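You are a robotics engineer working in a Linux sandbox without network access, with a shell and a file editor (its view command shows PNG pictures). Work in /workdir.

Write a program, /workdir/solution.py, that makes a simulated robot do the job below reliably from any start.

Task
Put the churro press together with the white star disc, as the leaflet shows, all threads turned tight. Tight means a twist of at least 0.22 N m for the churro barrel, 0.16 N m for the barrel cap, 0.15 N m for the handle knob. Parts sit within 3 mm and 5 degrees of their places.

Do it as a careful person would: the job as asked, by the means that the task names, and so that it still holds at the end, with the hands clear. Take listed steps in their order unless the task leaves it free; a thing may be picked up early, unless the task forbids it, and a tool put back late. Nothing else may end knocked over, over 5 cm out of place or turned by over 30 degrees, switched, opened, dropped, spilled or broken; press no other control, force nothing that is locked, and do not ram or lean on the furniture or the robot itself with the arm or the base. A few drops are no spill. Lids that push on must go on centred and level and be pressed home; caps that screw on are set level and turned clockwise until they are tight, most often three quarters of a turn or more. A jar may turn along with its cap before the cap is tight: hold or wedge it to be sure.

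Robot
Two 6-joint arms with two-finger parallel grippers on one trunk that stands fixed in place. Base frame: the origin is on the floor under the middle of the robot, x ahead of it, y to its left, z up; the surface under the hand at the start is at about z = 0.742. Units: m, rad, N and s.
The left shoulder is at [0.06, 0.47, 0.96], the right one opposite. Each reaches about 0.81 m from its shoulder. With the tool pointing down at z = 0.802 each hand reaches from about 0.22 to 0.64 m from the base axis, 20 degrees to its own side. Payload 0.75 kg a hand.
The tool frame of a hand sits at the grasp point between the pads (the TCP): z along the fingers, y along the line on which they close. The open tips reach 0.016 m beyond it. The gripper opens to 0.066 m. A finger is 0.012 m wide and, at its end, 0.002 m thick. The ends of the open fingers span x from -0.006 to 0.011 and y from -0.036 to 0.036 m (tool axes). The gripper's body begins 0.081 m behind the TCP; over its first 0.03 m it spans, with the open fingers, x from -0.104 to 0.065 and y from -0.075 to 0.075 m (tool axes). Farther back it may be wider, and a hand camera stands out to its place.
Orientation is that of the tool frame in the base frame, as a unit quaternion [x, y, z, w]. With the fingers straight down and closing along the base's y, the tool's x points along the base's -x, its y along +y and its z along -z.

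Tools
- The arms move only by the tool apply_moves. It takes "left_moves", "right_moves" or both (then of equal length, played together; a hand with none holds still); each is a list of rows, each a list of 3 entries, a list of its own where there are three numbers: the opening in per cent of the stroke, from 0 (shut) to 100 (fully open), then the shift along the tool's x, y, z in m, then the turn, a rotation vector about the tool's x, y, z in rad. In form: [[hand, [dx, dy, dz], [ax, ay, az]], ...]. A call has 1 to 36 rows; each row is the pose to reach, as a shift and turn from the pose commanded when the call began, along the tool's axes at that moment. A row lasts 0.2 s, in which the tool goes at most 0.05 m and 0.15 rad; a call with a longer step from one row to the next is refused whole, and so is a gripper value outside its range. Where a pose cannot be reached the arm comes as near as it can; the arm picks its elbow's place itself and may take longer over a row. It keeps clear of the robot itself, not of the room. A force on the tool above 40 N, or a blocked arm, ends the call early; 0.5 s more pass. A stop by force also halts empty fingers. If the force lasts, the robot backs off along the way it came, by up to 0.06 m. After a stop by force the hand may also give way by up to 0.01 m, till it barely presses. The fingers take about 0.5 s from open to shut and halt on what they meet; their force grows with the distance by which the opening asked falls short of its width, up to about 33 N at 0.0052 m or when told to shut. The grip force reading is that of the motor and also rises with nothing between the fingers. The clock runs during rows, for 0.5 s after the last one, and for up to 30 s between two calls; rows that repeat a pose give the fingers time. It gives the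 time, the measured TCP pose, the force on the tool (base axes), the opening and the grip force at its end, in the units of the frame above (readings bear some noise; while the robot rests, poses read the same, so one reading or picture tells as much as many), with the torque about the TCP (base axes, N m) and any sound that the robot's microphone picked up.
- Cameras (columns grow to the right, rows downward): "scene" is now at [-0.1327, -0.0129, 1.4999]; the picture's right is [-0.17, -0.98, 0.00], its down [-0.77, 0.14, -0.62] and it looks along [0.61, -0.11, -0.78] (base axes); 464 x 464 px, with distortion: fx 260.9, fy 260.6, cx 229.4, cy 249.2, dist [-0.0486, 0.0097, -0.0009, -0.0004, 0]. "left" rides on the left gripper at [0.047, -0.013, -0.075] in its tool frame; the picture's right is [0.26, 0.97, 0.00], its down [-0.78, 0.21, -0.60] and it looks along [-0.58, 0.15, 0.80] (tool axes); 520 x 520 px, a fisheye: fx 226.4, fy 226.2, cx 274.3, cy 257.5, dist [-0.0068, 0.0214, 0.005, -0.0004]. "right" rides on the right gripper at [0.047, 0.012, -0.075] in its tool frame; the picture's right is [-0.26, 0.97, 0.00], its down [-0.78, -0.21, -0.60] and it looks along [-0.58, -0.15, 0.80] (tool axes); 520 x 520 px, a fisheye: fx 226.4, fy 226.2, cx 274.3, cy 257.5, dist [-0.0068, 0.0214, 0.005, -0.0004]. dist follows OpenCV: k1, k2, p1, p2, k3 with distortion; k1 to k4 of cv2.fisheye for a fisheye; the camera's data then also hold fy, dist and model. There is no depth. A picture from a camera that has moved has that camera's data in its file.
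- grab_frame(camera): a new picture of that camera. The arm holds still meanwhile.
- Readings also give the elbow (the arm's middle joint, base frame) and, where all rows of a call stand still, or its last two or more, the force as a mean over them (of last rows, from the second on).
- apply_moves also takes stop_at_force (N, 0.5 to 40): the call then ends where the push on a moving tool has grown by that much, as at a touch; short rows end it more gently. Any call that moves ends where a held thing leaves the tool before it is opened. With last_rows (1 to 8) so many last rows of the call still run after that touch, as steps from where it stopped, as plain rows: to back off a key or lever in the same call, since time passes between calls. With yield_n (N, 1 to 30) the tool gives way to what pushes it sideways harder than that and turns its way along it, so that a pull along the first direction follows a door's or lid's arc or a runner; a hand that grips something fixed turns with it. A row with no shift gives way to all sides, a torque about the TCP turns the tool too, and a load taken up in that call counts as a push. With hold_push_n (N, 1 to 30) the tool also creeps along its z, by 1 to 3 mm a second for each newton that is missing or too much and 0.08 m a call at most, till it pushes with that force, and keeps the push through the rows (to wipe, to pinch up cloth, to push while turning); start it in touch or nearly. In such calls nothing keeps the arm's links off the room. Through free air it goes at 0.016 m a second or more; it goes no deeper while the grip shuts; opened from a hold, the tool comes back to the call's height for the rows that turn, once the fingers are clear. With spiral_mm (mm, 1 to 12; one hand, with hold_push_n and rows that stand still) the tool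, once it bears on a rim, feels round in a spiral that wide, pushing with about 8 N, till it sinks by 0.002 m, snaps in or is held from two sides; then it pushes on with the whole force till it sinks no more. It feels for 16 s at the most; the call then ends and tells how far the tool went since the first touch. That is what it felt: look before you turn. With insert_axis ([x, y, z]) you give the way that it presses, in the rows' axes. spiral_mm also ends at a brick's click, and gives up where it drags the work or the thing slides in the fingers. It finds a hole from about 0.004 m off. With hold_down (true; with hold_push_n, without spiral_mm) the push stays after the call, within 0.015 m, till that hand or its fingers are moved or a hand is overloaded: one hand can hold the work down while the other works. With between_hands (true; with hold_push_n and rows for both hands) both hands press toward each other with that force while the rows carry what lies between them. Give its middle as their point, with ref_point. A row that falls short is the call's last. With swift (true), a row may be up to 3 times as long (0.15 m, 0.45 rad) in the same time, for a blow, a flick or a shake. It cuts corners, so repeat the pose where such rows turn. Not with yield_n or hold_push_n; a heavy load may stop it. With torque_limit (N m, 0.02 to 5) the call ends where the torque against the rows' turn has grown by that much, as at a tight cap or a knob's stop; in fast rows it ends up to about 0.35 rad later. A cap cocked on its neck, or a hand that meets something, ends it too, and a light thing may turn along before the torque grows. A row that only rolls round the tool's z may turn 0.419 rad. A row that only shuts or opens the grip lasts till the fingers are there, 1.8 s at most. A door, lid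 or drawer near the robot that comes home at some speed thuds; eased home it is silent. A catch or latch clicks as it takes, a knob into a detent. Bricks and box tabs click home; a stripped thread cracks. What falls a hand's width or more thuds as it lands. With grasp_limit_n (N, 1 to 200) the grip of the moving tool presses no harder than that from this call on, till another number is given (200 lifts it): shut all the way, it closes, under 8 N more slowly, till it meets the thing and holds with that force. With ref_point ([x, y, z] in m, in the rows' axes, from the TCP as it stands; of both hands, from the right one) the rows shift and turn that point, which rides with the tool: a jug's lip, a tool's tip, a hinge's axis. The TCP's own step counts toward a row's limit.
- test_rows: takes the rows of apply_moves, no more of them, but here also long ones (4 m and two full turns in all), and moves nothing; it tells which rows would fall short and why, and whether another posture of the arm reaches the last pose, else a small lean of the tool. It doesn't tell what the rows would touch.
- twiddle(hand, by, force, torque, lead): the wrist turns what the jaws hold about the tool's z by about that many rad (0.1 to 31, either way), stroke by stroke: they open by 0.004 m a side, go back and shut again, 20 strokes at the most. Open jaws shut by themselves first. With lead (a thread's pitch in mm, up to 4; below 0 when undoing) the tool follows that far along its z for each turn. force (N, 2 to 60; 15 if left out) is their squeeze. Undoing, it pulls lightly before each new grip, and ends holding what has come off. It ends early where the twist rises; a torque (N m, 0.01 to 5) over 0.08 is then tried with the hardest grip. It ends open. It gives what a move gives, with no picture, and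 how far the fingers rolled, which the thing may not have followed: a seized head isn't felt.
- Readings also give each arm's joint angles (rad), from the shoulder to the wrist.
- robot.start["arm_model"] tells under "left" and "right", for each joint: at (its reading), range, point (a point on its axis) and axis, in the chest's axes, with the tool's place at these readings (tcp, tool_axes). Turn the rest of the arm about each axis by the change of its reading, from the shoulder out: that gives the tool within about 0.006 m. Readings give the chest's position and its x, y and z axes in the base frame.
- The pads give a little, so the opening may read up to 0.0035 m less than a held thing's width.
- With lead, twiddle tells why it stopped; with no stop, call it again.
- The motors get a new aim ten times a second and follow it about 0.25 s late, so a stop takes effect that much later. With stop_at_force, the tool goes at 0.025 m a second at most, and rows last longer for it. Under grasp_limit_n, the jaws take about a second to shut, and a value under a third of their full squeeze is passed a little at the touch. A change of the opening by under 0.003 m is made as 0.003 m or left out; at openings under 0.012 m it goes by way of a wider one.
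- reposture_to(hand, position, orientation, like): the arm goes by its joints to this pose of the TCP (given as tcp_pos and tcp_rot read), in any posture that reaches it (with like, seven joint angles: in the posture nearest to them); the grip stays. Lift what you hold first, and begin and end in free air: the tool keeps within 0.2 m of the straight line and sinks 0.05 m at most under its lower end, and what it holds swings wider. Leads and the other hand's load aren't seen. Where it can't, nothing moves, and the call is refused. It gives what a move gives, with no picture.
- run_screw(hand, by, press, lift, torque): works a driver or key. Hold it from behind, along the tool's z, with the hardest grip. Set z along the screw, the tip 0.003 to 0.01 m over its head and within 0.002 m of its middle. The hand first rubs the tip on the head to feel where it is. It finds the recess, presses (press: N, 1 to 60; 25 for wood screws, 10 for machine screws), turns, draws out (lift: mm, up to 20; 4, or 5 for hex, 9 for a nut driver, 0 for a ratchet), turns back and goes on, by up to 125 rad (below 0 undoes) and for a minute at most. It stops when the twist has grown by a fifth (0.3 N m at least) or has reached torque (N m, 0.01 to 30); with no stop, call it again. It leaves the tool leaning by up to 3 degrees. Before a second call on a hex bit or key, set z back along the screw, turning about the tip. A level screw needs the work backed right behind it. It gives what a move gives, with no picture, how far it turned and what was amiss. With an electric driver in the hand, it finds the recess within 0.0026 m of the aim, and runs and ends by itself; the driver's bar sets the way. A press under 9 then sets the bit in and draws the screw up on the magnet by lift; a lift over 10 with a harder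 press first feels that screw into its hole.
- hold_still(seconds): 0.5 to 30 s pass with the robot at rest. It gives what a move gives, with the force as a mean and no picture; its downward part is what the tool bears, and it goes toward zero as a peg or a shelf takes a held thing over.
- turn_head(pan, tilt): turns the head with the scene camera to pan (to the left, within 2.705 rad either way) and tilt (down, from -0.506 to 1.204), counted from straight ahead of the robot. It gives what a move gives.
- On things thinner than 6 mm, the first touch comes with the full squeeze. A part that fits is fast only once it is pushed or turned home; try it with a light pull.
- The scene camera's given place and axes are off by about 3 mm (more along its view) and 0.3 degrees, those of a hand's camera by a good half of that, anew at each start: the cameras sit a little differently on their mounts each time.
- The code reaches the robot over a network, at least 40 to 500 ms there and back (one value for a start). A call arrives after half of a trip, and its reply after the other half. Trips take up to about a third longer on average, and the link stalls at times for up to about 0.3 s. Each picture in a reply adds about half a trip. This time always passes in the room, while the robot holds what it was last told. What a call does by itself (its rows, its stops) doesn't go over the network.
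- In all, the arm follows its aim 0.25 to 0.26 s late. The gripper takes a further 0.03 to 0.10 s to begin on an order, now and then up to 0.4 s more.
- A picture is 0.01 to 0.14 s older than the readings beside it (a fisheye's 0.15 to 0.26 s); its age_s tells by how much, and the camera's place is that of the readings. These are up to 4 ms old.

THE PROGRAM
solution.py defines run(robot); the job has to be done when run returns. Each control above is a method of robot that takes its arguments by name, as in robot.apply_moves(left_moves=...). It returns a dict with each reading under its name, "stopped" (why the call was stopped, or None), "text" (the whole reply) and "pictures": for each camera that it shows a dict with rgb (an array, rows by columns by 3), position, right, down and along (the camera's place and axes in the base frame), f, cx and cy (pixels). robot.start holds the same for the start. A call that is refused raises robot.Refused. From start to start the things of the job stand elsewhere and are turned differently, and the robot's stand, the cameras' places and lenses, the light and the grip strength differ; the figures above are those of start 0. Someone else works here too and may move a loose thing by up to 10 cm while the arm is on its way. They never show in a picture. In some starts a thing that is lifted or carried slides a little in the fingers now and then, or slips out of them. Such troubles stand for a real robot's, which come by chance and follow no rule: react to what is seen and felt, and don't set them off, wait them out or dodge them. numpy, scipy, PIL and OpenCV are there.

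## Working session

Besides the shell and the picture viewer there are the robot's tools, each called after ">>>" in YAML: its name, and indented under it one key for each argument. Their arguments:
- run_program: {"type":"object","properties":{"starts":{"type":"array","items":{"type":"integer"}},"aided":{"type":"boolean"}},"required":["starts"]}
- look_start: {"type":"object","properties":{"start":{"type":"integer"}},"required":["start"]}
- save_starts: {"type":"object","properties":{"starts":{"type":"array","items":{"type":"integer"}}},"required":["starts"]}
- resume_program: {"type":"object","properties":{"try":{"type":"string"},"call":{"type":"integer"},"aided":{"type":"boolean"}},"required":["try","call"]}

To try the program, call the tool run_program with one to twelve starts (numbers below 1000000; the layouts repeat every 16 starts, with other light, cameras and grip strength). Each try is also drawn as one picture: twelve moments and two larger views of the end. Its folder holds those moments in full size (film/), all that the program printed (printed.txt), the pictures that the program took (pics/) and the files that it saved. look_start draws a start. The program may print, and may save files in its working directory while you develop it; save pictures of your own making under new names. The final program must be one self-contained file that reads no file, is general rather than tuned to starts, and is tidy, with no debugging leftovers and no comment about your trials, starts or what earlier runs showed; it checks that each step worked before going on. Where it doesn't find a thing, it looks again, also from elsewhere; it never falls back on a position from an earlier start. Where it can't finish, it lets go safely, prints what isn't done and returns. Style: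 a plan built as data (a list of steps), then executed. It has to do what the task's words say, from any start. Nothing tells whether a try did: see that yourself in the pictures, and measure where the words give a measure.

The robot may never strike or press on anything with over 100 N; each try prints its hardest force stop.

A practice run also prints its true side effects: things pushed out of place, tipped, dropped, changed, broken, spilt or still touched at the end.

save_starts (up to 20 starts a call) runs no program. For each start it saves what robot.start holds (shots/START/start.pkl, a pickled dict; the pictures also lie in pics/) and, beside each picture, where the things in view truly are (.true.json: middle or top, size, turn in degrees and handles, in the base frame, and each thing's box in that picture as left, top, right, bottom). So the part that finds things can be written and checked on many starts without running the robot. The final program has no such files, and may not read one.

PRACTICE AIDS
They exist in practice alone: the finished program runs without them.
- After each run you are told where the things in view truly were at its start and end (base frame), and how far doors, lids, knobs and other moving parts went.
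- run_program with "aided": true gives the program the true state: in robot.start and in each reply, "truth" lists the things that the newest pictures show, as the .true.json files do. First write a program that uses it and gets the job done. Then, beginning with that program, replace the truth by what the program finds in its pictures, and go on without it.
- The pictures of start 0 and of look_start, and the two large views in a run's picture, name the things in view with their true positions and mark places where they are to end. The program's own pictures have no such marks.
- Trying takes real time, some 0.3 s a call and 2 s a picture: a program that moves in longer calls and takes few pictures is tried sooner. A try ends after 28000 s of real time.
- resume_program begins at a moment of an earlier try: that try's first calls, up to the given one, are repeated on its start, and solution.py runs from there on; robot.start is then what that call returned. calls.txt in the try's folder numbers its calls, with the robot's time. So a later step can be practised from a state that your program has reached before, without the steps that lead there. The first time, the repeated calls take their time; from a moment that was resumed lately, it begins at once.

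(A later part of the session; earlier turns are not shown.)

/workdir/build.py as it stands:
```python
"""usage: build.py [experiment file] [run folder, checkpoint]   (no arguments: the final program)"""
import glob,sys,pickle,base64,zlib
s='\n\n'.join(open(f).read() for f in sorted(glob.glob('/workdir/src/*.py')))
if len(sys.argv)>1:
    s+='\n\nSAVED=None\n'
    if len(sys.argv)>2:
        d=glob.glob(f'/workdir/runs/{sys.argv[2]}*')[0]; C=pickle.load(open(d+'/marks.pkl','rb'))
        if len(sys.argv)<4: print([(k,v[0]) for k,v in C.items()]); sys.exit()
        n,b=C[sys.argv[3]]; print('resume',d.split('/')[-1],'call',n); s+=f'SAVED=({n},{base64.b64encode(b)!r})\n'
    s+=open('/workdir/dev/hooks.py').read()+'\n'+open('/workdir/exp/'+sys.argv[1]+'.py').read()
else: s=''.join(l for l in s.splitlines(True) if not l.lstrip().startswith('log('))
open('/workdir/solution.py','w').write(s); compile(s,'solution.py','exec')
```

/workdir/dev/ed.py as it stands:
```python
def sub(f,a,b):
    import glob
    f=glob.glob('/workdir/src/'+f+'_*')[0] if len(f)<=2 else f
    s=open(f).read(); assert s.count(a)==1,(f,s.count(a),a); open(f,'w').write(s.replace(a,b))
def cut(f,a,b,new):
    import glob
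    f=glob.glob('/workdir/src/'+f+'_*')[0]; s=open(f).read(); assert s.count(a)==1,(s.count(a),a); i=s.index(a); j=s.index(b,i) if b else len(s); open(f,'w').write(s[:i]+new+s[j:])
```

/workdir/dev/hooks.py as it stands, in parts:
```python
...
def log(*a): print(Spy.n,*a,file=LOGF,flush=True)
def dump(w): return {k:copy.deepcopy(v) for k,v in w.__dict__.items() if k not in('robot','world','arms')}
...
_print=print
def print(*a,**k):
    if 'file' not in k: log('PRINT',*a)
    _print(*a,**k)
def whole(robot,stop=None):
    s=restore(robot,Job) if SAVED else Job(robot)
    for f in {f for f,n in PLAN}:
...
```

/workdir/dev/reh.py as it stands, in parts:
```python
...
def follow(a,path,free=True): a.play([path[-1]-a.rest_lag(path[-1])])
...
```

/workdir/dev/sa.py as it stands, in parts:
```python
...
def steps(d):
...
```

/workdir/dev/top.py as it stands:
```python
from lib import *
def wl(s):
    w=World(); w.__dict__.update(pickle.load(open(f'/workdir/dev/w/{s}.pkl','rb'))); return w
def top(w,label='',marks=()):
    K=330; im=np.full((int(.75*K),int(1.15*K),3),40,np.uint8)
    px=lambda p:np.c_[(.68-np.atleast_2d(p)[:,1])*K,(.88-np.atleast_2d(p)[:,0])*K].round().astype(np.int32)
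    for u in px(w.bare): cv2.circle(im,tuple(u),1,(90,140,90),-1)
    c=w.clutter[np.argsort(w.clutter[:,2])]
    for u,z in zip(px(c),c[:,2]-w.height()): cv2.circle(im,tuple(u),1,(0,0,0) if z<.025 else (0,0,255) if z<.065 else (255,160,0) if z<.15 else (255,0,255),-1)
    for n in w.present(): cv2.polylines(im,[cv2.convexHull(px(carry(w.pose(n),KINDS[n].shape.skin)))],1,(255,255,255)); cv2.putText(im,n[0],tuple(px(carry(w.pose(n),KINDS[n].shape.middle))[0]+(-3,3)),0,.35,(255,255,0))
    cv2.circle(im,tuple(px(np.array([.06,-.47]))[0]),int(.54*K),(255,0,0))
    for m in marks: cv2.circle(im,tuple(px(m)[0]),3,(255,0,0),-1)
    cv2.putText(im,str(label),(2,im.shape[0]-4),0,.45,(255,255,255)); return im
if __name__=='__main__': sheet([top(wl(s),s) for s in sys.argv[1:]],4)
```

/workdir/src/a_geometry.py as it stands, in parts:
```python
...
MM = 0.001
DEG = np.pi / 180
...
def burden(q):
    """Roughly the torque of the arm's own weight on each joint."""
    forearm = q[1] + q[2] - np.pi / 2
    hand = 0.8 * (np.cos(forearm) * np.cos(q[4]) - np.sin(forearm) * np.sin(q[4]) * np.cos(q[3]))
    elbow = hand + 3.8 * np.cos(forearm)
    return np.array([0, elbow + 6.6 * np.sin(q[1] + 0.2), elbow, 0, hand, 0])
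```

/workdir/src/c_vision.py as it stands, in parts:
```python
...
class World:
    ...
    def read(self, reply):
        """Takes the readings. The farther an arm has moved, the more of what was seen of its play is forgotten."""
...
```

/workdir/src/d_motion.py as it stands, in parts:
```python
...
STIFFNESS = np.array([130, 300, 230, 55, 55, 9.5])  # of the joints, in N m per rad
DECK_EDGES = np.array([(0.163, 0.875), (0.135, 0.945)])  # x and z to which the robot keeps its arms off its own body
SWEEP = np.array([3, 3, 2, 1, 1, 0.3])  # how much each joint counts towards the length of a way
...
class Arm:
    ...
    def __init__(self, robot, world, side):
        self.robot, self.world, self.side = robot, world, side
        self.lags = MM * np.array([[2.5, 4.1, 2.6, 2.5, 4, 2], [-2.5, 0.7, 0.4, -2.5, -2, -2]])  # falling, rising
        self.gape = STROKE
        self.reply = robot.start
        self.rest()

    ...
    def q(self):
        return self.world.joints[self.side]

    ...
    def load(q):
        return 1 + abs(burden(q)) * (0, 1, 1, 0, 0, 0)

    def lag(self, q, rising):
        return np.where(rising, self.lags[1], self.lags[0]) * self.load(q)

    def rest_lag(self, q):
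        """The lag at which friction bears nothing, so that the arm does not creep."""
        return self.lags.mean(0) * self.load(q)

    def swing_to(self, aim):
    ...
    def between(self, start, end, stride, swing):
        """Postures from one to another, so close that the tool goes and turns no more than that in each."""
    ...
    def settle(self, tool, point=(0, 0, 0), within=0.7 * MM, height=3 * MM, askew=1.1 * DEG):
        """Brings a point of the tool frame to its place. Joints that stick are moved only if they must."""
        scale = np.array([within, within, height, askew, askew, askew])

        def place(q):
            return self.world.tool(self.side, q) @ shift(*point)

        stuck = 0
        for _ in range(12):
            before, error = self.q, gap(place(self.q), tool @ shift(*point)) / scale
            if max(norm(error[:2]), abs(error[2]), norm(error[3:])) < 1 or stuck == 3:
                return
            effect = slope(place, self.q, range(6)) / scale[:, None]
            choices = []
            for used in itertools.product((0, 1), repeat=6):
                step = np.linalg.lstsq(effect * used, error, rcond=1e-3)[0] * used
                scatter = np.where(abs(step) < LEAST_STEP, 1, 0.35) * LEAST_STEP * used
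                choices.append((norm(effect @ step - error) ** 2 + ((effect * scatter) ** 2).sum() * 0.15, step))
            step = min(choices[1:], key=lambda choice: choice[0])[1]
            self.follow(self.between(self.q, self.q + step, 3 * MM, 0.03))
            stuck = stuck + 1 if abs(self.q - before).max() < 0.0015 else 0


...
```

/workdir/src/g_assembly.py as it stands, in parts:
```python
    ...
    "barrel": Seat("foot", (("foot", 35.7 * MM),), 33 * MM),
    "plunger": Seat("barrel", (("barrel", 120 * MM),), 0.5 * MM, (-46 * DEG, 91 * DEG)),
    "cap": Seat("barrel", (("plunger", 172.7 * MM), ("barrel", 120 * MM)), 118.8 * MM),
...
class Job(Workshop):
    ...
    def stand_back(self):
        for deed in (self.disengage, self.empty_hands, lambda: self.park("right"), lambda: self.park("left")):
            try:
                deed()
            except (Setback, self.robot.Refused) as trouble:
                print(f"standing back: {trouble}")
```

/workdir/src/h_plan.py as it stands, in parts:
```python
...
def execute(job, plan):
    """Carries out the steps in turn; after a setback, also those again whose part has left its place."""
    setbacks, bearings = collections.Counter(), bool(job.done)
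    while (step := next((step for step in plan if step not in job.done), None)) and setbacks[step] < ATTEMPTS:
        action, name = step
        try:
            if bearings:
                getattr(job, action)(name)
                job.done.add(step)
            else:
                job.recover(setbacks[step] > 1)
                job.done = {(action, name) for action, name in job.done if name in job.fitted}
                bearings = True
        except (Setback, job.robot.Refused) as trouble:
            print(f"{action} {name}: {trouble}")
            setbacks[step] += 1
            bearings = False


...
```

```bash
cd /workdir && cat src/a_geometry.py
```

```text
"""Assembles the churro press with two arms.

The parts are found by fitting their outlines to the pictures. One Kalman filter keeps their poses together
with the errors of the arms and cameras, so every picture also calibrates the robot. PLAN, at the end of the
file, lists the steps of the leaflet; each is carried out, checked and, if need be, tried again.
"""
import collections
import contextlib
import copy
import itertools
from dataclasses import dataclass, replace

import cv2
import numpy as np
from scipy import ndimage
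from scipy.sparse.csgraph import dijkstra
from scipy.spatial import cKDTree
from scipy.spatial.distance import cdist
from scipy.spatial.transform import Rotation

MM = 0.001
DEG = np.pi / 180
UP = np.array([0.0, 0.0, 1.0])
SIDES = ("left", "right")


class Setback(Exception):
    """A step did not go as it should."""


# ---------------------------------------------------------------- poses (4 x 4 matrices)

def norm(v):
    return np.linalg.norm(v, axis=-1)


def unit(v):
    return v / np.maximum(norm(v), 1e-12)[..., None]


def shift(x=0.0, y=0.0, z=0.0):
    pose = np.eye(4)
    pose[:3, 3] = x, y, z
    return pose


def turn(axis, angle):
    i, j = {"x": (1, 2), "y": (2, 0), "z": (0, 1)}[axis]
    pose = np.eye(4)
    pose[i, i] = pose[j, j] = np.cos(angle)
    pose[j, i] = np.sin(angle)
    pose[i, j] = -pose[j, i]
    return pose


def inverse(pose):
    back = np.eye(4)
    back[:3, :3] = pose[:3, :3].T
    back[:3, 3] = -pose[:3, 3] @ pose[:3, :3]
    return back


def carry(pose, points):
    return np.asarray(points) @ pose[:3, :3].T + pose[:3, 3]


def nudged(pose, twist):
    """The pose shifted by twist[:3] and turned about its own origin by twist[3:], both in the outer axes."""
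    new = pose.copy()
    new[:3, :3] = cv2.Rodrigues(np.array(twist[3:], float))[0] @ pose[:3, :3]
    new[:3, 3] += twist[:3]
    return new


def gap(start, end):
    """The twist that nudges one pose into the other."""
    return np.r_[end[:3, 3] - start[:3, 3], Rotation.from_matrix(end[:3, :3] @ start[:3, :3].T).as_rotvec()]


def slope(function, x, entries):
    """How the pose function(x) moves with each of the given entries of x."""
    here, columns = function(x), np.zeros((6, len(x)))
    for i in entries:
        near = x.copy()
        near[i] += 1e-6
        change = (function(near) - here) / 1e-6
        spin = change[:3, :3] @ here[:3, :3].T
        columns[:, i] = *change[:3, 3], spin[2, 1], spin[0, 2], spin[1, 0]
    return columns


def lean(pose):
    return np.arccos(np.clip(pose[2, 2], -1, 1))


def heading(pose):
    return np.arctan2(pose[1, 0], pose[0, 0])


def wrap(angle, period=2 * np.pi):
    return (angle + period / 2) % period - period / 2


def ramp(value, zero, one):
    return np.clip((value - zero) / (one - zero), 0, 1)


# ---------------------------------------------------------------- the arms (the left mirrors the right)

MIRROR = np.diag([1.0, -1.0, 1.0, 1.0])
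DOWN = turn("y", np.pi)
SHOULDER = shift(0.06, -0.47, 0.96)
UPPER_ARM = shift(0.0595, 0, 0.3)
FOREARM, HAND = 0.3, 0.1997
JOINT_LOW = np.array([-3.054, -1.815, 0.035, -3.054, -1.832, -3.054])
JOINT_HIGH = np.array([3.054, 1.221, 3.106, 3.054, 2.199, 3.054])
STROKE = 0.0665


def sided(side, pose):
    return MIRROR @ pose @ MIRROR if side == "left" else pose


def links(side, q):
    """The frames of elbow, wrist and tool."""
    elbow = SHOULDER @ turn("z", q[0]) @ turn("y", q[1]) @ UPPER_ARM
    wrist = elbow @ turn("y", q[2] - np.pi / 2) @ shift(FOREARM)
    tool = wrist @ turn("x", q[3]) @ turn("y", q[4] + np.pi / 2) @ turn("z", q[5]) @ shift(z=HAND)
    return sided(side, elbow), sided(side, wrist), sided(side, tool)


def postures(side, tool):
    """The joint angles that give a tool pose: one set for each way of bending the wrist, or none."""
    tool = sided(side, tool)
    wrist = tool[:3, 3] - HAND * tool[:3, 2] - SHOULDER[:3, 3]
    upper, crank = norm(UPPER_ARM[:3, 3]), np.arctan2(UPPER_ARM[0, 3], UPPER_ARM[2, 3])
    cosine = (wrist @ wrist - upper ** 2 - FOREARM ** 2) / (2 * upper * FOREARM)
    if abs(cosine) > 1:
        return []
    bend = np.arccos(cosine)
    waist, elbow = np.arctan2(wrist[1], wrist[0]), bend + crank
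    shoulder = (np.arctan2(np.hypot(*wrist[:2]), wrist[2]) - crank
                - np.arctan2(FOREARM * np.sin(bend), upper + FOREARM * cosine))
    rest = turn("y", np.pi / 2 - shoulder - elbow) @ turn("z", -waist) @ tool
    found = []
    for way in (1, -1):
        roll, pitch = np.arctan2(way * rest[1, 2], -way * rest[2, 2]), way * np.arccos(np.clip(rest[0, 2], -1, 1))
        spin = heading(turn("y", -pitch - np.pi / 2) @ turn("x", -roll) @ rest)
        found.append(np.array([waist, shoulder, elbow, roll, pitch, spin]))
    return found


def burden(q):
    """Roughly the torque of the arm's own weight on each joint."""
    forearm = q[1] + q[2] - np.pi / 2
    hand = 0.8 * (np.cos(forearm) * np.cos(q[4]) - np.sin(forearm) * np.sin(q[4]) * np.cos(q[3]))
    elbow = hand + 3.8 * np.cos(forearm)
    return np.array([0, elbow + 6.6 * np.sin(q[1] + 0.2), elbow, 0, hand, 0])
```

```bash
cd /workdir/dev && cat > t_.py <<'E'
from sa import *
import glob
D={d[-11:]:steps(d) for d in sorted(glob.glob('/workdir/runs/04[346]_*')+glob.glob('/workdir/runs/037_*'))}
pickle.dump(D,open('sa.pkl','wb'))
for j in (3,4):
  R=[]
  for k,S in D.items():
    for n,s,q0,a0,ap,ar,q1,m in S:
        if abs(q1-q0)[j]>0.004 and m<12:
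            f=q1[1]+q1[2]-np.pi/2
            g=np.sin(q1[4])*np.sin(q1[3])*np.cos(f) if j==3 else burden(q1)[4]/0.8
            R.append((g,np.sign((q1-q0)[j]),(q1-ap)[j]*1e3))
  R=np.array(R); print(j,len(R))
  for lo in np.arange(-1,1,0.25):
    o=[]
    for sg in (-1,1):
        x=R[(R[:,0]>=lo)&(R[:,0]<lo+.25)&(R[:,1]==sg),2]
        o.append(f'{len(x):4d} '+(str(np.percentile(x,[5,50,95]).round(1)) if len(x) else ''))
    print(lo,*o)
print([k for k in D if '046' in k])
for n,s,q0,a0,ap,ar,q1,m in D['/046_start9']:
    if 190<=n<=330 and m<9: print(n,s[0],((ap-q0)*1e3).round(0).astype(int),((q1-q0)*1e3).round(0).astype(int))
E
python t_.py | head -90
```

```text
3 2376
-1.0    0     0 
-0.75   10 [ 2.5  7.4 10.9]   15 [-5.1  2.5  4.7]
-0.5   53 [-2.7  4.5  8.9]   59 [-6.5  1.4  8.4]
-0.25  471 [-8.7  1.3 13.5]  411 [-6.1 -0.7  9.2]
0.0  408 [-5.8  0.7  6.8]  486 [-9.1 -2.   2.6]
0.25  152 [-12.1  -1.    6.1]  136 [-13.2  -5.9   3.3]
0.5   50 [-5.5 -1.9  1.2]   46 [-11.5  -7.1  -2.6]
0.75   29 [-10.2  -3.2  -1.1]   50 [-12.6  -9.5  -6.7]
4 4812
-1.0    0     0 
-0.75   38 [-2.2  1.5  7.2]   42 [-8.5 -5.1 -0.4]
-0.5   50 [-4.1  2.8  8.5]   69 [-9.9 -4.   1.5]
-0.25  682 [-11.1   3.2   9.4]  635 [-12.6  -3.    3.6]
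0.0 1066 [-2.6  3.9 10.7]  833 [-8.3 -1.5  6.9]
0.25  504 [-3.4  2.9 10. ]  290 [-7.7 -1.6  7.3]
0.5   82 [-1.2  5.3 12.3]  102 [-6.9 -0.3 10.4]
0.75  195 [ 0.8  6.4 13.2]  224 [-2.1  2.7  8.5]
['/046_start0', '/046_start1', '/046_start2', '/046_start6', '/046_start7', '/046_start9']
192 r [  6  34  12  -4 -56  -4] [  5  42  12  -2 -54  -2]
194 r [ -1  27   6   1 -44  -1] [  0  30   7   0 -36   0]
214 l [ -5  56 -37   6 -45  -4] [ -4  60 -19   7 -42  -5]
216 l [  2  45 -36  -9 -34   6] [  0  54 -22  -5 -30   1]
217 l [  1 -25 -18  -4   8   5] [ 2  0 -4  0  7 -1]
224 l [ -5   7  22   4 -53   3] [ -3  17  21   1 -44  -2]
227 l [  0 -82 -22  -1  54   5] [  0 -42  -7  -5  53   0]
231 l [-35 -52  26  -5  21  -6] [-33 -37  23  -3  20  -7]
236 r [  4  47   1  -7 -61  10] [  1  55   1  -5 -56   7]
238 r [  1  37   1   1 -50   4] [  2  40   0   1 -44  -2]
245 r [ -5   8  12  -6 -37   7] [ -5  16  13  -2 -31   0]
247 r [  7 -25  -8  -7  -9  11] [ 5  0  0 -7 -4  9]
250 r [ -1 -81 -27   2  55   0] [ -1 -42 -14   0  52   0]
259 l [  -8   78 -110   22    6  -27] [ -5  86 -95  12   7 -20]
261 l [  -4   67 -106   14   12  -16] [  0  70 -90   6  14 -12]
282 r [-22  40 -32 -13 -44   5] [-19  49 -23  -4 -35   3]
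284 r [-15  35 -33 -15 -33   3] [-14  40 -19 -10 -31   0]
301 r [ -4  33  29   6 -68  -8] [ -1  38  25   4 -61  -7]
303 r [  0  28  24  -1 -64   3] [  0  30  28   0 -61  -4]
322 r [  3 -58 -40   4  45  -2] [  0 -20 -29   2  44  -6]
324 r [ 0  1 -4 -1  8 -9] [ 0  5  3 -2  3 -7]
```

```bash
cd /workdir && grep -n "burden" src/*.py && sed -n 150,493p src/c_vision.py
```

```text
src/a_geometry.py:153:def burden(q):
src/c_vision.py:174:        return state[self.at[side, "offset"]] + state[self.at[side, "sag"]] * (burden(q) - (0, 7, 3, 0, 0, 0))
src/d_motion.py:44:        return 1 + abs(burden(q)) * (0, 1, 1, 0, 0, 0)
            doubts[side, "offset"] = [0.025, 0.025, 0.03, 0.05, 0.045, 0.045]
            doubts[side, "sag"] = [0, 0.002, 0.002, 0, 0.004, 0]
            doubts[side, "play"] = self.PLAY
            doubts[side, "mount"] = [2 * MM] * 3 + [0.15 * DEG] * 3
        doubts.update({name: np.zeros(6) for name in KINDS})
        ends = np.cumsum([len(doubt) for doubt in doubts.values()])
        self.at = {key: np.arange(end - len(doubts[key]), end) for key, end in zip(doubts, ends)}
        self.state = np.zeros(ends[-1])
        self.doubt = np.diag(np.concatenate(list(doubts.values())) ** 2)
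        self.bearer, self.placed = {}, {}
        self.readings, self.joints, self.opening = {}, {}, {}
        self.table_colour = {}
        self.bare = GRID[50:115:3, 110:230:3].reshape(-1, 2)
        self.clutter = np.zeros((0, 3))
        self.missing, self.fallen = set(), set()

    # ---- what is believed

    def height(self):
        return self.pose("table")[2, 3]

    def bend(self, side, q, state=None):
        """By how much the joints truly stand beyond their readings."""
        state = self.state if state is None else state
        return state[self.at[side, "offset"]] + state[self.at[side, "sag"]] * (burden(q) - (0, 7, 3, 0, 0, 0))

    def tool(self, side, q, state=None):
        state = self.state if state is None else state
        return nudged(links(side, q + self.bend(side, q, state))[2], state[self.at[side, "play"]])

    def postures(self, side, tool):
        """The joint readings at which the tool truly has a pose."""
        found = postures(side, nudged(tool, -self.state[self.at[side, "play"]]))
        return [q - self.bend(side, q - self.bend(side, q)) for q in found]

    def pose(self, name, state=None):
        state = self.state if state is None else state
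        if name == "table":
            return shift(z=TABLE_HEIGHT + state[self.at[name][0]])
        if name in SIDES:
            return self.tool(name, self.joints[name], state)
        return self.pose(self.bearer[name], state) @ nudged(self.placed[name], state[self.at[name]])

    def relative(self, name, frame):
        return inverse(self.pose(frame)) @ self.pose(name)

    def entries(self, name):
        """The entries of the state on which a pose depends."""
        if name in SIDES:
            return [i for key in ("offset", "sag", "play") for i in self.at[name, key]]
        return list(self.at[name]) + (self.entries(self.bearer[name]) if name in KINDS else [])

    def root(self, name):
        return self.root(self.bearer[name]) if name in KINDS else name

    def borne(self, name):
        """All that rests on a thing, however indirectly."""
        return [each for part, bearer in self.bearer.items() if bearer == name for each in [part] + self.borne(part)]

    def put(self, name, bearer, pose):
        """Takes a part to be at that pose of the base frame, borne by that thing."""
        self.bearer[name], self.placed[name] = bearer, inverse(self.pose(bearer)) @ pose
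        self.state[self.at[name]] = self.doubt[self.at[name]] = self.doubt[:, self.at[name]] = 0
        self.missing.discard(name)

    def loosen(self, name, shifts, turns, pivot=None):
        """Allows that a part has moved by about so much along and about its bearer's axes."""
        lever = np.eye(6)
        if pivot is not None:
            lever[:3, 3:] = np.cross(self.placed[name][:3, 3] - pivot, np.eye(3))
        self.doubt[np.ix_(self.at[name], self.at[name])] += lever @ np.diag(np.r_[shifts, turns] ** 2) @ lever.T

    def let_slide(self, name, by):
        """Allows that a part has slid on the table."""
        spins = KINDS[name].symmetry or abs(self.pose(name)[2, 2]) < 0.9
        self.loosen(name, (by, by, 0), (0, 0, min(by / 0.06, 0.2) if spins else 0))

    def unsettle(self, name, by):
        """Allows that a part has moved by about so much, in the ways that its bearer leaves free."""
        if self.bearer[name] == "table":
            self.let_slide(name, by)
            if by > 5 * MM and name in self.fallen:  # it may lie across an edge
                self.loosen(name, (0, 0, 4 * MM), (0.15, 0.15, 0))
        elif self.bearer[name] in SIDES:
            swings = np.minimum(np.array([5, 25, 5]) * by, (0.03, 0.2, 0.03)) * min(KINDS[name].wobble, 1)
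            self.loosen(name, (by, by / 10, by), swings, PADS)
        else:
            self.loosen(name, (by / 4, by / 4, by), (6 * by, 6 * by, 30 * by * bool(KINDS[name].symmetry)))

    def lay(self, name, pose, within):
        self.put(name, "table", pose)
        self.loosen(name, (0, 0, 0.15 * MM), (0.1 * DEG, 0.1 * DEG, 0))
        self.let_slide(name, within)

    def ground(self, spots, margin=0.0):
        """The height of the table, or of the board, at some spots."""
        if "board" not in self.bearer:
            return self.height()
        board = self.pose("board")
        beyond = (abs((spots[..., :2] - board[:2, 3]) @ board[:2, :2]) - BOARD_HALF).max(-1)
        return self.height() + BOARD_HEIGHT * (beyond < margin)

    def lose(self, name):
        """Forgets where a part is."""
        self.bearer[name] = "table"
        self.missing.add(name)

    def present(self):
        gone = self.missing.union(*map(self.borne, self.missing))
        return [name for name in self.bearer if name not in gone]

    def middle(self, name):
        return carry(self.pose(name), KINDS[name].shape.middle)

    # ---- what a camera should see

    def eye(self, camera, shot, state):
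        if camera in SIDES:
            return self.pose(camera, state) @ nudged(MOUNTS[camera], state[self.at[camera, "mount"]])
        given = shift(*shot["position"])
        given[:3, :3] = Rotation.from_matrix(np.c_[shot["right"], shot["down"], shot["along"]]).as_matrix()
        return given @ nudged(np.eye(4), state[self.at["scene"]])

    def picture(self, camera, shot):
        picture = Picture(camera, shot, self.eye(camera, shot, self.state), self.readings)
        self.mask(picture)
        bare = np.c_[self.bare, np.full(len(self.bare), self.height())]
        bare = bare[picture.shows(bare)]
        bare = bare[spread(picture.project(bare), 8)]
        hidden = self.strike(picture.eye[:3, 3], bare, {name: self.pose(name) for name in self.present()})[0] < 1.1
        colours = sample(cv2.blur(shot["rgb"], (3, 3)), picture.project(bare[~hidden])).astype(float) + 1
        green = (colours[:, 1] ** 2 > 1.25 * colours[:, 0] * colours[:, 2]) & (colours[:, 1] > 40)
        if green.sum() > 20:
            self.table_colour[camera] = np.median(colours[green], axis=0)
        picture.develop(self.table_colour.get(camera, TABLE_COLOUR))
        return picture

    def mask(self, picture):
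        """Marks where the robot hides the view."""
        if picture.camera in SIDES:
            picture.mask_hand(self.pose(picture.camera), self.opening[picture.camera])
        for side in set(SIDES) - {picture.camera}:
            centres, radii = self.balls(side, self.joints[side], self.opening[side])
            sight = unit(centres - picture.eye[:3, 3])
            first = unit(np.cross(sight, (0.3, 0.5, 0.8)))
            angle = np.arange(12)[:, None, None] * np.pi / 6
            rims = centres + 1.15 * radii[:, None] * (np.cos(angle) * first + np.sin(angle) * np.cross(sight, first))
            for rim in picture.project(rims).swapaxes(0, 1)[sight @ picture.eye[:3, 2] > 0.2]:
                cv2.fillConvexPoly(picture.clear, rim.round().astype(np.int32), 0)

    def balls(self, side, q, opening):
        """The centres and radii of balls that fill an arm, the fingers first."""
        elbow, wrist, tool = links(side, q + self.bend(side, q))
        hand = hand_balls(side, opening)
        forearm = wrist[:3, 3] + np.linspace(0.1, 1, 10)[:, None] * (elbow[:3, 3] - wrist[:3, 3])
        centres = carry(nudged(tool, self.state[self.at[side, "play"]]), hand[:, :3])
        return np.vstack([centres, forearm]), np.r_[hand[:, 3], np.full(10, 38 * MM)]

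    def strike(self, eye, points, poses):
        """How far along the rays through the points the first of the parts is met, and its paint."""
        depth, paint = np.full(len(points), np.inf), np.full(len(points), -1)
        for name, pose in poses.items():
            hit, colour = KINDS[name].shape.strike(pose, eye, points)
            depth, paint = np.minimum(depth, hit), np.where(hit < depth, colour, paint)
        return depth, paint

    def outline(self, picture, name, poses):
        eye = picture.eye[:3, 3]
        points, runs, sides, paints, creases = KINDS[name].shape.contour(poses[name], eye)
        pixels, normals = picture.outward(points, runs, sides)
        keep = spread(np.c_[pixels, 2 * normals, 3 * creases], 2.5 if picture.camera in SIDES else 1.5)
        keep = keep[picture.shows(points[keep])]
        depth, behind = self.strike(eye, points[keep] + 0.15 * MM * sides[keep], poses)
        pale = [COLOURS.index("white"), COLOURS.index("steel")]
        plain = creases[keep] | (behind == paints[keep]) | (np.isin(behind, pale) & np.isin(paints[keep], pale))
        seen = depth > 0.997
        keep = keep[seen]
        return Outline(points[keep], pixels[keep], normals[keep], paints[keep], plain[seen])

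    def finger_outline(self, picture, tool):
        edges = [(corners[k] + part * (corners[k + 1] - corners[k]), unit(corners[k + 1] - corners[k]), side)
                 for corners in ((FINGER + (0, self.opening[picture.camera] / 2, 0)) * (1, way, 1) for way in (1, -1))
                 for k, side, parts in ((0, (-1, 0, 0), np.linspace(0, 0.96, 30)),
                                        (1, (0, 0, 1), np.linspace(0.25, 0.75, 8)),
                                        (2, (1, 0, 0.3), np.linspace(0.1, 1, 30))) for part in parts]
        points, runs, sides = np.array(edges, float).swapaxes(0, 1) @ tool[:3, :3].T
        points = points + tool[:3, 3]
        return Outline(points, *picture.outward(points, runs, sides),
                       np.full(len(edges), COLOURS.index("other")), np.zeros(len(edges), bool))

    # ---- learning from a picture

    def tracer(self, picture, names):
        """A function that gives, for any state, the named outlines (a side stands for its fingers)."""
        camera = picture.camera
        entries = self.entries(camera) + list(self.at[camera, "mount"]) if camera in SIDES else self.at["scene"]
        eye_slope = slope(lambda x: self.eye(camera, picture.shot, x), self.state, entries)
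        slopes = {name: slope(lambda x: self.pose(name, x), self.state, self.entries(name)) for name in names}

        def trace(state):
            picture.eye = self.eye(camera, picture.shot, state)
            poses = {name: self.pose(name, state) for name in self.present()}
            for name in names:
                pose = self.pose(name, state)
                line = self.finger_outline(picture, pose) if name in SIDES else self.outline(picture, name, poses)
                if len(line.points) >= 10:
                    steep = np.dstack([picture.project(line.points + 1e-5 * axis) - line.pixels for axis in np.eye(3)]) / 1e-5
                    own, eye = (np.dstack([steep, np.cross((line.points - frame[:3, 3])[:, None], steep)])
                                for frame in (pose, picture.eye))
                    line.motion = own @ slopes[name] - eye @ eye_slope
                    line.blur = np.hypot(1, KINDS.get(name, Kind).rough * norm(steep).mean(1))
                    yield name, line

        return trace

    def guess(self, picture, names):
        """Draws states from the belief and gives the one that best puts the parts on their colours."""
        trace, state, random = self.tracer(picture, names), self.state, np.random.default_rng(0)
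        sizes, axes = np.linalg.eigh(self.doubt)
        for width in (1.3, 0.6, 0.3, 0.15):
            draws = (random.normal(size=(800, len(state))) * width * np.sqrt(abs(sizes))) @ axes.T
            draws[0], merits = 0, np.zeros(len(draws))
            for _, line in trace(state):
                some = random.permutation(np.flatnonzero(~line.plain))[:40]
                pixels, normals = line.pixels[some, None] + draws @ line.motion[some].swapaxes(1, 2), line.normals[some, None]
                merits += (picture.tint(line.paints[some], pixels - 2 * normals)
                           - 0.7 * picture.tint(line.paints[some], pixels + (2 + 3 * width) * normals)).sum(0)
            state = state + draws[merits.argmax()]
        return state

    def fit(self, picture, names, start=None):
        """Fits the named outlines to the edges. Gives the state, its doubt, and the share of each that lies on edges."""
        trace, state = self.tracer(picture, names), self.state if start is None else start
        for narrowing in (1, 0.8, 0.55, 0.35, 0.2, 0.1, 0, 0) if start is None else (0.3, 0.3, 0.2, 0.1, 0, 0):
            information, pull, support = np.zeros_like(self.doubt), np.zeros_like(state), {}
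            for name, line in trace(state):
                rows, blur = (line.motion * line.normals[:, :, None]).sum(1), line.blur
                spans = 1.9 * blur + narrowing * np.minimum(2.5 * np.sqrt(abs(((rows @ self.doubt) * rows).sum(1))), 26)
                offs, found = picture.edges(line.pixels, line.normals, line.paints, line.plain, spans)
                found &= ~line.plain | (spans < 4 * blur)
                weights = found / ((spans / 5) ** 2 + offs ** 2) / (1 + found.sum() / 25)
                weights /= 1 if picture.camera in SIDES else 6
                swell = weights @ rows / (weights.sum() + 16 / blur.mean() ** 2)  # blur may widen a whole outline
                weighted = (rows - swell) * weights[:, None]
                information += weighted.T @ rows
                pull += weighted.T @ (offs + rows @ (state - self.state))
                flanks = line.pixels[:, None] + np.array([[-2.5], [2.5]]) * (blur[:, None] * line.normals)[:, None]
                counts = np.where(line.plain | (picture.tint(line.paints, flanks).min(1) > 0.6), 0.3, 1)
                support[name] = float((found & (abs(offs) < blur)) @ counts / counts.sum())
            doubt = np.linalg.solve(np.eye(len(state)) + self.doubt @ information, self.doubt)
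            state = self.state + doubt @ pull
        return state, (doubt + doubt.T) / 2, support

    def accept(self, picture, state, doubt):
        self.state, self.doubt = state, doubt
        picture.eye = self.eye(picture.camera, picture.shot, state)

    def learn_mount(self, picture):
        """Finds how a hand's camera sits from where its fingers appear."""
        picture.clear[:] = 1
        state, doubt, support = self.fit(picture, [picture.camera])
        good = support[picture.camera] > SEEN
        self.accept(picture, *((state, doubt) if good else (self.state, self.doubt)))
        self.mask(picture)

    def slips(self, name):
        """States in which a held part has slid in the fingers or swung about them, or in which a fitted one leans."""
        if self.bearer[name] in SIDES:
            down, lever = -self.pose(self.bearer[name])[2, :3], self.placed[name][:3, 3] - PADS
            cases = [(sunk, 0) for sunk in range(-12, 45, 4)] + list(itertools.product((0, -9), range(-45, 46, 10)))
            twists = [np.r_[carry(turn("y", swung * DEG), lever) - lever + sunk * MM * down, 0, swung * DEG, 0]
                      for sunk, swung in cases]
        else:
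            twists = [np.r_[0, 0, 0, *leans, 0] for leans in itertools.product(DEG * np.arange(-3, 4), repeat=2)]
        return [self.state + twist @ np.eye(len(self.state))[self.at[name]] for twist in twists]

    def seek(self, picture, names, unsure, by):
        """Fits a picture as if some parts had moved by about so much. Gives the likeliest state and its support."""
        trial = copy.copy(self)
        trial.doubt = self.doubt.copy()
        for name in unsure:
            trial.unsettle(name, by)
        if by > 5 * MM and self.bearer[unsure[0]] != "table":
            fits = [trial.fit(picture, unsure, start) for start in trial.slips(unsure[0])]
        else:
            fits = [trial.fit(picture, names, start) for start in (None, trial.guess(picture, names))]
        state, _, support = max(fits, key=lambda fit: sum(fit[2].values())
                                - 4 * norm((fit[0] - self.state)[self.at[unsure[0]][:3]]))
        return state, support

    def learn(self, picture, names=None, sought=()):
        """Updates the belief from a picture, leaving out parts that are not as believed. Gives their support.

        Loose parts may have moved a little, and those sought a good deal."""
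        names = [name for name in self.present() if names is None or name in names]
        for name in names:
            self.unsettle(name, (0.6 if self.bearer[name] in SIDES else 0.15) * MM)
        state, doubt, support = self.fit(picture, names)
        loose = [name for name in names if self.bearer[name] not in KINDS]
        rounds = [(5 * MM, 0.7, dict.fromkeys([*loose, *sought]))]
        rounds += [(15 * MM, 0.6, [name]) for name in sought if name in (*loose, "plunger")]
        for by, least, movable in rounds:
            unsure = [name for name in movable if support.get(name, 1) < least]
            start, freer = self.seek(picture, names, unsure, by) if unsure else (None, {})
            moved = [name for name in unsure if freer.get(name, 0) > max(support[name] + 0.15, 0.55)]
            for name in moved:
                self.unsettle(name, by)
            if moved:
                state, doubt, support = self.fit(picture, names, start)
        if min(support.values(), default=1) < SEEN:
            state, doubt, _ = self.fit(picture, [name for name in support if support[name] >= SEEN], state)
        self.accept(picture, state, doubt)
        return support

    def read(self, reply):
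        """Takes the readings. The farther an arm has moved, the more of what was seen of its play is forgotten."""
        self.readings = {key: value for key, value in reply.items() if key.startswith(SIDES)}
        for side in SIDES:
            q, at = np.delete(reply[side + "_joint angles"], 2), self.at[side, "play"]
            reach = slope(lambda x: links(side, x)[2], q, range(6))[:3]
            q += np.linalg.pinv(reach, 0.05) @ (reply[side + "_tcp_pos"] - links(side, q)[2][:3, 3])  # read more finely
            kept = np.exp(-np.sqrt(max(abs(q - self.joints.get(side, q)).sum() - 0.002, 0)) / 2)
            self.joints[side], self.opening[side] = q, reply[side + "_opening"]
            self.state[at] *= kept
            self.doubt[at] *= kept
            self.doubt[:, at] *= kept
            self.doubt[at, at] += (1 - kept ** 2) * self.PLAY ** 2


def hand_balls(side, opening):
    """Rows (x, y, z, radius) of balls that fill a hand, in its tool frame."""
    finger = FINGER_BALLS + (0, opening / 2, 0, 0)
    return np.vstack([finger, finger * (1, -1, 1, 1), BODY_BALLS * (1, -1 if side == "left" else 1, 1, 1)])


FINGER_BALLS = MM * np.array(
    [(x, 1.5, 14.5, 2) for x in (-3, 2, 7)] + [(x, 3, 9, 3.5) for x in (-3, 2, 7)]
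    + [(x, 5.5, 1, 5.5) for x in (-3, 6)] + [(x, 9, -9, 8) for x in (-5, 7)]
    + [(x, 13, -22, 11) for x in (-8, 8)] + [(x, 16, -38, 12) for x in (-14, 0, 15)]
    + [(x, 17, -57, 14) for x in (-18, 0, 18)])
BODY_BALLS = MM * np.array(
    [(x, y, -85, 20) for x in (-23, 7) for y in (-62, -37, -12, 12, 37, 62)] + [(34, 12, -86, 13), (53, 12, -82, 16)]
    + [(x, y, z, 17) for x, z in ((-103, -110), (-80, -120), (-55, -123)) for y in (-10, 10)]
    + [(-5, 0, -120, 38), (0, 0, -150, 42), (0, 0, -180, 38), (0, 0, -203, 36)])
```

```bash
cd /workdir/dev && cat > t_.py <<'E'
from sa import *
D=pickle.load(open('sa.pkl','rb'))
import collections
c=collections.Counter()
for k,S in D.items():
    run=0
    for n,s,q0,a0,ap,ar,q1,m in S:
        if abs(q1-q0).max()<0.0015:
            run+=1
            if run==3:
                f=q1[1]+q1[2]-np.pi/2
                print(k,n,s[0],((ap-q0)*1e3).round(0).astype(int),'g3 %.2f g4 %.2f'%(np.sin(q1[4])*np.sin(q1[3])*np.cos(f),burden(q1)[4]/.8))
        else:
            c[run]+=1; run=0
print(c)
E
python t_.py | tail -50
```

```text
/044_start1 1325 r [ 12  -8 -14 -14  11   5] g3 -0.03 g4 -0.03
/044_start1 1343 r [ 13  -8 -13 -15  10   9] g3 -0.02 g4 -0.03
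/044_start1 1369 r [ 10  -9 -13 -15  14   9] g3 -0.02 g4 -0.03
/044_start2 295 l [  0 -22  -9   5  -2   0] g3 -0.06 g4 0.25
/044_start2 356 r [  0 -23  -8   6  -1  -3] g3 0.04 g4 -0.01
/044_start2 368 r [  1 -23  -8  -4  -1   0] g3 0.05 g4 -0.00
/044_start3 258 r [  1 -20  -8  -4  -1   0] g3 -0.05 g4 -0.03
/044_start3 610 r [  0 -23  -7   0  -7   4] g3 -0.03 g4 -0.16
/044_start4 335 r [ -1 -23  -8   5  -1   0] g3 -0.00 g4 -0.01
/044_start4 541 r [  0 -22  -8   5  -1   0] g3 -0.00 g4 -0.01
/044_start4 548 r [ -1 -21  -8   6  -1   4] g3 -0.00 g4 -0.01
/044_start7 206 r [ -1 -16  -6   5  -9  -6] g3 -0.02 g4 0.02
/044_start7 237 l [  6 -30  13  -8 -14  10] g3 0.02 g4 0.29
/044_start7 278 l [  6 -30  15  -7 -19  13] g3 0.02 g4 0.29
/044_start7 300 l [  0 -21  11  -5 -13   5] g3 -0.02 g4 -0.23
/044_start7 314 l [  5 -30  18   0 -17   4] g3 0.22 g4 0.09
/044_start7 647 r [  0 -19  -9   8  -2   0] g3 0.75 g4 -0.20
/044_start7 654 r [  0 -18  -9   7  -2  -4] g3 0.75 g4 -0.20
/044_start7 661 r [  0 -18  -8   9  -1  -4] g3 0.76 g4 -0.20
/044_start7 741 l [  0 -23 -13   0  -7   0] g3 0.11 g4 0.97
/044_start7 931 r [ 13   1 -19   0  10   9] g3 0.68 g4 -0.34
/044_start9 385 r [  0 -21  -7  -6  -1   5] g3 -0.68 g4 -0.09
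/044_start9 390 r [  0 -20  -7  -8  -1   1] g3 -0.68 g4 -0.09
/044_start9 399 r [  0 -20  -7  -9  -1   8] g3 -0.68 g4 -0.09
/044_start9 410 r [  1 -20  -7  -6  -1   6] g3 -0.68 g4 -0.09
/044_start9 416 r [ -1 -21  -7  -9  -1   4] g3 -0.68 g4 -0.10
/044_start9 421 r [  0 -21  -7  -9  -1   6] g3 -0.68 g4 -0.10
/044_start9 448 r [  7 -21  -5  -6   0  -5] g3 -0.62 g4 -0.10
/044_start9 687 r [ -1 -20  -6  -9  -1   4] g3 -0.69 g4 -0.08
/046_start1 254 r [  1 -14  -4  10  -1  -6] g3 0.16 g4 0.43
/046_start2 284 l [ -1 -24  -7  -5  -8   7] g3 -0.05 g4 0.24
/046_start2 346 r [  0 -22  -8   6  -6   0] g3 0.04 g4 -0.01
/046_start2 460 r [  0 -17  -8  -8  -8   9] g3 -0.02 g4 0.48
/046_start2 509 r [  5 -18  -7  -7   7  13] g3 -0.04 g4 0.49
/046_start6 375 r [ -1 -24  -7   0   6   4] g3 -0.01 g4 -0.04
/046_start6 380 r [  0 -24  -8   0   6   4] g3 -0.01 g4 -0.04
/046_start6 433 r [ -1 -22  -8   0  -8   5] g3 0.01 g4 -0.05
/046_start6 545 l [ -1 -21  -8   8   7   0] g3 0.92 g4 0.04
/046_start6 568 l [ -1 -20  -9  10  -2   6] g3 0.92 g4 0.03
/046_start7 450 r [  0 -20  -7   8  -1   7] g3 0.73 g4 -0.17
/046_start7 461 r [  0 -20  -8   6  -2   7] g3 0.73 g4 -0.17
/046_start7 492 r [  0 -20  -6  11  -1   4] g3 0.66 g4 -0.19
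/046_start9 417 r [  1 -19  -8  -6  -2   4] g3 -0.68 g4 -0.11
/046_start9 422 r [  0 -20  -8  -8  -1   6] g3 -0.68 g4 -0.10
/046_start9 427 r [  0 -20  -8  -9  -2  -6] g3 -0.68 g4 -0.10
/046_start9 440 r [  1 -20  -8  -7  -1   4] g3 -0.68 g4 -0.10
/046_start9 445 r [  1 -20  -8  -7  -1   5] g3 -0.68 g4 -0.10
/046_start9 451 r [  0 -20  -7  -6   0   5] g3 -0.68 g4 -0.09
/046_start9 492 r [  0 -20  -8  -8  -2  -3] g3 -0.67 g4 -0.10
Counter({0: 8285, 1: 178, 3: 136, 2: 72, 4: 10, 6: 6, 5: 5, 8: 2, 12: 2, 9: 2, 15: 1, 7: 1, 21: 1})
```

```bash
cd /workdir/dev && cat > e_.py <<'E'
from ed import *
sub('a','''    return np.array([0, elbow + 6.6 * np.sin(q[1] + 0.2), elbow, 0, hand, 0])''',
'''    roll = -0.8 * np.cos(forearm) * np.sin(q[4]) * np.sin(q[3])
    return np.array([0, elbow + 6.6 * np.sin(q[1] + 0.2), elbow, roll, hand, 0])''')
sub('d','''DECK_EDGES =''','''DROOP = MM * np.array([0, 0, 0, 9, 5, 0])  # of the wrist joints under the hand's weight, in rad per N m
DECK_EDGES =''')
sub('d','[[2.5, 4.1, 2.6, 2.5, 4, 2], [-2.5, 0.7, 0.4, -2.5, -2, -2]]','[[2.5, 4.1, 2.6, 2.5, 3.5, 2], [-2.5, 0.7, 0.4, -2.5, -2.5, -2]]')
sub('d','''self.lags[0]) * self.load(q)
''','''self.lags[0]) * self.load(q) + DROOP * burden(q)
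''')
sub('d','''        return self.lags.mean(0) * self.load(q)
''','''        return (self.lag(q, True) + self.lag(q, False)) / 2
''')
sub('d','or stuck == 3:','or stuck == 4:')
sub('d','''            self.follow(self.between(self.q, self.q + step, 3 * MM, 0.03))''',
'''            self.follow(self.between(self.q, self.q + step + 0.0015 * stuck * np.sign(step), 3 * MM, 0.03))''')
sub('g','0.5 * MM, (-46 * DEG, 91 * DEG)','0.5 * MM, (-31 * DEG, 91 * DEG)')
E
python e_.py; cd ..; grep -h "PICK plunger" runs/037*/log.txt runs/04[346]*/log.txt | sed -E 's/.*side=.(.)[a-z]*., tilt=(-?[0-9.]{1,4}).*/\1 \2/' | sort | uniq -c | sort -rn; cat dev/reh.py
```

```text
     19 r -0.26
      9 r 0.0
      7 r -0.52
      6 l -1.57
      5 r 1.04
      3 r -0.78
      2 r -1.30
      1 l 1.30
"""kinematic rehearsal of the plan: reh.py w16 t3 ..."""
import lib
from lib import *
from top import wl,top
OUT=[]
lib.log=lambda *a:OUT.append('roll%.1f'%(a[2]-a[1])) if a[0]=='roll' and a[2]-a[1]<5 else None
lib.tr=lib.F=lambda *a:''
def play(a,aims,**o):
    a.aim=np.clip(aims[-1],JOINT_LOW,JOINT_HIGH); a.world.joints[a.side]=a.aim+a.rest_lag(a.aim); a.world.opening[a.side]=a.gape or a.wid
Arm.play=play; Arm.rest=lambda a:setattr(a,'aim',a.q-a.rest_lag(a.q)); Arm.wid=.007
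def follow(a,path,free=True): a.play([path[-1]-a.rest_lag(path[-1])])
Arm.follow=follow; Arm.swing_to=lambda a,q:True
class R(Job):
    def __init__(s,w):
        s.world=w; s.fitted=set(); s.sides=itertools.cycle([0]); s.steadied=None; s.wound={}; s.place=WORKPLACE; s.robot=type('r',(),{'start':{}}); s.arms={x:Arm(s.robot,w,x) for x in SIDES}
        for x in SIDES: w.joints[x]=PARKED.copy()
    def look(s,c,*a,**k): return {n:1 for n in KINDS}
    def clasps(s,a,n): a.wid=s.world.opening[a.side]=KINDS[n].width; return True
    def pick(s,n,h,*a): OUT.append(f'{n[:4]}:{h.side[0]}{h.tilt/DEG:.0f}'); Job.pick(s,n,h,*a)
    def set_down(s,n,*p): OUT.append('>'); Job.set_down(s,n,*p)
    def sink(s,n,p): s.holder(n).glide(s.tool_for(n,p)); return 0
    def stroke(s,n,last): s.arms['right'].roll_to(last); return True
    def check_seated(s,*a): pass
    def confirm(s,*a): pass
    def square_up(s,n): s.arms['right'].wid=.007; Job.square_up(s,n)
def reh(k):
    OUT.clear(); t0=time.time()
    if k[0]=='w': w=wl(k[1:])
    elif k[0]=='r':
        rng=np.random.default_rng(int(k[1:])); w=wl(rng.choice(sorted(os.listdir('w')))[:-4]); N=['barrel','foot','plunger','handle','cap','knob']; C=np.array([w.middle(n)[:2] for n in N])
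        for n in N: w.lose(n)
        for n,c in zip(N,rng.permutation(C)):
            while 1:
                p=shift(*(c+rng.normal(size=2)*.03),w.height())@turn('z',rng.uniform(0,6.28))@KINDS[n].resting(KINDS[n].rests[0]); P=carry(p,KINDS[n].shape.hull)[:,:2]; m=P.mean(0)
                if .27<m[0]<.63 and cKDTree(np.vstack([w.clutter]+[carry(w.pose(o),KINDS[o].shape.skin) for o in w.present()])[:,:2]).query(P)[0].min()>.03 and cKDTree(w.bare).query(P)[0].max()<.004: break
                if rng.random()<.02: c=C[rng.integers(6)]+rng.normal(size=2)*.05
            w.lay(n,p,.001)
    else:
        w=tworld(int(k[1:]))
    s=R(w); im=top(w,k)
    try:
        for f,n in PLAN:
            getattr(s,f)(n)
            if f=='site': OUT.append('|%.2f,%.2f|'%tuple(w.pose('foot')[:2,3])); im=top(w,k)
        for x in SIDES: s.park(x)
    except Setback as e: OUT.append(f'FAIL {f} {n}: {e}')
    print(k,*OUT,round(time.time()-t0),flush=True); return im[40:,130:]
if __name__=='__main__':
    from multiprocessing import Pool
    sheet(Pool(2).map(reh,sys.argv[1:] or ['w'+f[:-4] for f in sorted(os.listdir('w'))],1),5)
```

```bash
cd /workdir/dev && timeout 560 python reh.py $(for i in 16 17 18 19 20 21 22 23 25 26 27 28 29 31; do [ -f w/$i.pkl ] && echo w$i; done) r1 r2 r3 r4 r5 r6 2>&1 | sed -E 's/star[^ ]* |ring[^ ]* //g' | cut -c1-220; ls w
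```

```text
w17 hand:r0 > knob:l-45 > foot:r-45 > |0.33,-0.07| barr:l-50 > barr:r0 roll0.5 plun:r-15 cap:l-45 > cap:r0 hand:r0 knob:r0 34
w16 plun:r-15 > foot:r-15 > |0.33,-0.07| barr:r60 > barr:r0 roll0.5 plun:r-15 cap:r0 hand:l-30 > hand:r0 knob:r0 37
w19 foot:r-15 > |0.31,-0.08| barr:r-75 > barr:r0 roll0.5 plun:r0 cap:r0 hand:r-45 > hand:r0 knob:r0 23
w18 plun:r-30 > barr:r-60 > cap:l-30 > knob:l-45 > foot:l-15 > |0.33,-0.07| barr:r0 roll0.5 plun:r-15 cap:r0 hand:r-15 > hand:r0 knob:r0 33
w20 |0.36,-0.04| barr:r45 > barr:r0 roll0.5 plun:r-15 cap:r-30 > cap:r0 hand:r0 knob:r-45 > knob:r0 22
w22 plun:r-15 > foot:l-15 > |0.34,-0.07| barr:l-75 > barr:r0 roll0.5 plun:r-15 cap:r0 hand:r0 knob:r-45 > knob:r0 22
w23 hand:l0 > foot:l-15 > |0.32,-0.06| barr:l-90 > barr:r0 roll0.5 plun:r0 cap:r-30 > cap:r0 hand:r-15 > hand:r0 knob:r-45 > knob:r0 34
w25 foot:r0 > |0.35,-0.15| barr:l130 > barr:r-60 > barr:r0 roll0.5 plun:r45 cap:r-30 > cap:r0 hand:r0 knob:r-30 > knob:r0 34
w27 foot:r-15 > |0.31,-0.04| barr:r-60 > barr:r0 roll0.5 plun:r0 cap:r0 hand:r0 knob:r30 > knob:r0 20
w26 foot:r0 > |0.33,-0.07| barr:r-75 > barr:r0 roll0.5 plun:r0 cap:r0 hand:l30 > hand:r0 knob:r0 45
w28 hand:l15 > foot:l-15 > |0.31,-0.06| barr:l60 > barr:r0 roll0.5 plun:r0 cap:r-15 > cap:r0 hand:r-15 > hand:r0 knob:r-30 > knob:r0 27
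w31 cap:r0 > knob:l-45 > foot:l-15 > |0.33,-0.07| barr:l-75 > barr:r0 roll0.5 plun:r0 cap:r0 hand:r-15 > hand:r0 knob:r0 28
w29 hand:r0 > knob:l-15 > knob:r0 > foot:l-15 > |0.37,-0.06| barr:l-135 > barr:r60 > barr:r0 roll0.5 plun:r-30 cap:r0 hand:r0 knob:r0 39
r1 cap:l-15 > cap:r0 > foot:l-45 > |0.35,-0.10| barr:r-75 > barr:r0 roll0.5 plun:r-15 cap:r0 hand:r-15 > hand:r0 knob:r0 24
r2 foot:r0 > |0.33,-0.08| barr:r60 > barr:r0 roll0.5 plun:l-30 cap:r0 hand:r0 > hand:r0 knob:r-30 > knob:r0 34
r4 cap:r0 > foot:r-15 > |0.31,-0.10| barr:r45 > barr:r0 roll0.5 plun:l-30 cap:r0 hand:r0 knob:r0 18
r3 hand:l-15 > hand:r0 > foot:r0 > |0.29,-0.09| barr:r-90 > barr:r0 roll0.5 plun:r0 cap:r-30 > cap:r0 hand:r0 knob:r0 37
r5 knob:l-15 > knob:r0 > foot:l30 > |0.36,-0.07| barr:l-60 > barr:r0 roll0.5 plun:r-30 cap:r0 hand:r0 knob:r0 22
r6 foot:r0 > |0.36,-0.04| barr:r-105 > barr:r60 > barr:r0 roll0.5 plun:l45 cap:r0 hand:r-45 > hand:r0 knob:r-15 > knob:r0 35
14.pkl
16.pkl
17.pkl
18.pkl
19.pkl
20.pkl
22.pkl
23.pkl
25.pkl
26.pkl
27.pkl
28.pkl
29.pkl
31.pkl
32.pkl
33.pkl
34.pkl
35.pkl
36.pkl
37.pkl
38.pkl
39.pkl
40.pkl
41.pkl
42.pkl
43.pkl
8.pkl
```

```bash
cd /workdir/dev && cat > e_.py <<'E'
from ed import *
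sub('h','except (Setback, job.robot.Refused) as trouble:','except Exception as trouble:  # a setback, a refused call or anything unforeseen')
sub('g','except (Setback, self.robot.Refused) as trouble:','except Exception as trouble:')
E
python e_.py; cd ..; python - <<'E'
p='/workdir/dev/hooks.py'; s=open(p).read()
s=s.replace("""    if 'file' not in k: log('PRINT',*a)
""","""    if 'file' not in k:
        log('PRINT',*a); e=sys.exc_info()[1]
        if e and not isinstance(e,(Setback,SPY.Refused)): log(traceback.format_exc()); _print('BUG',traceback.format_exc()[-200:])
""")
open(p,'w').write(s)
E
cat exp/all.py; python build.py all
```

```text
ATTEMPTS=4
def main(robot): whole(robot)
```

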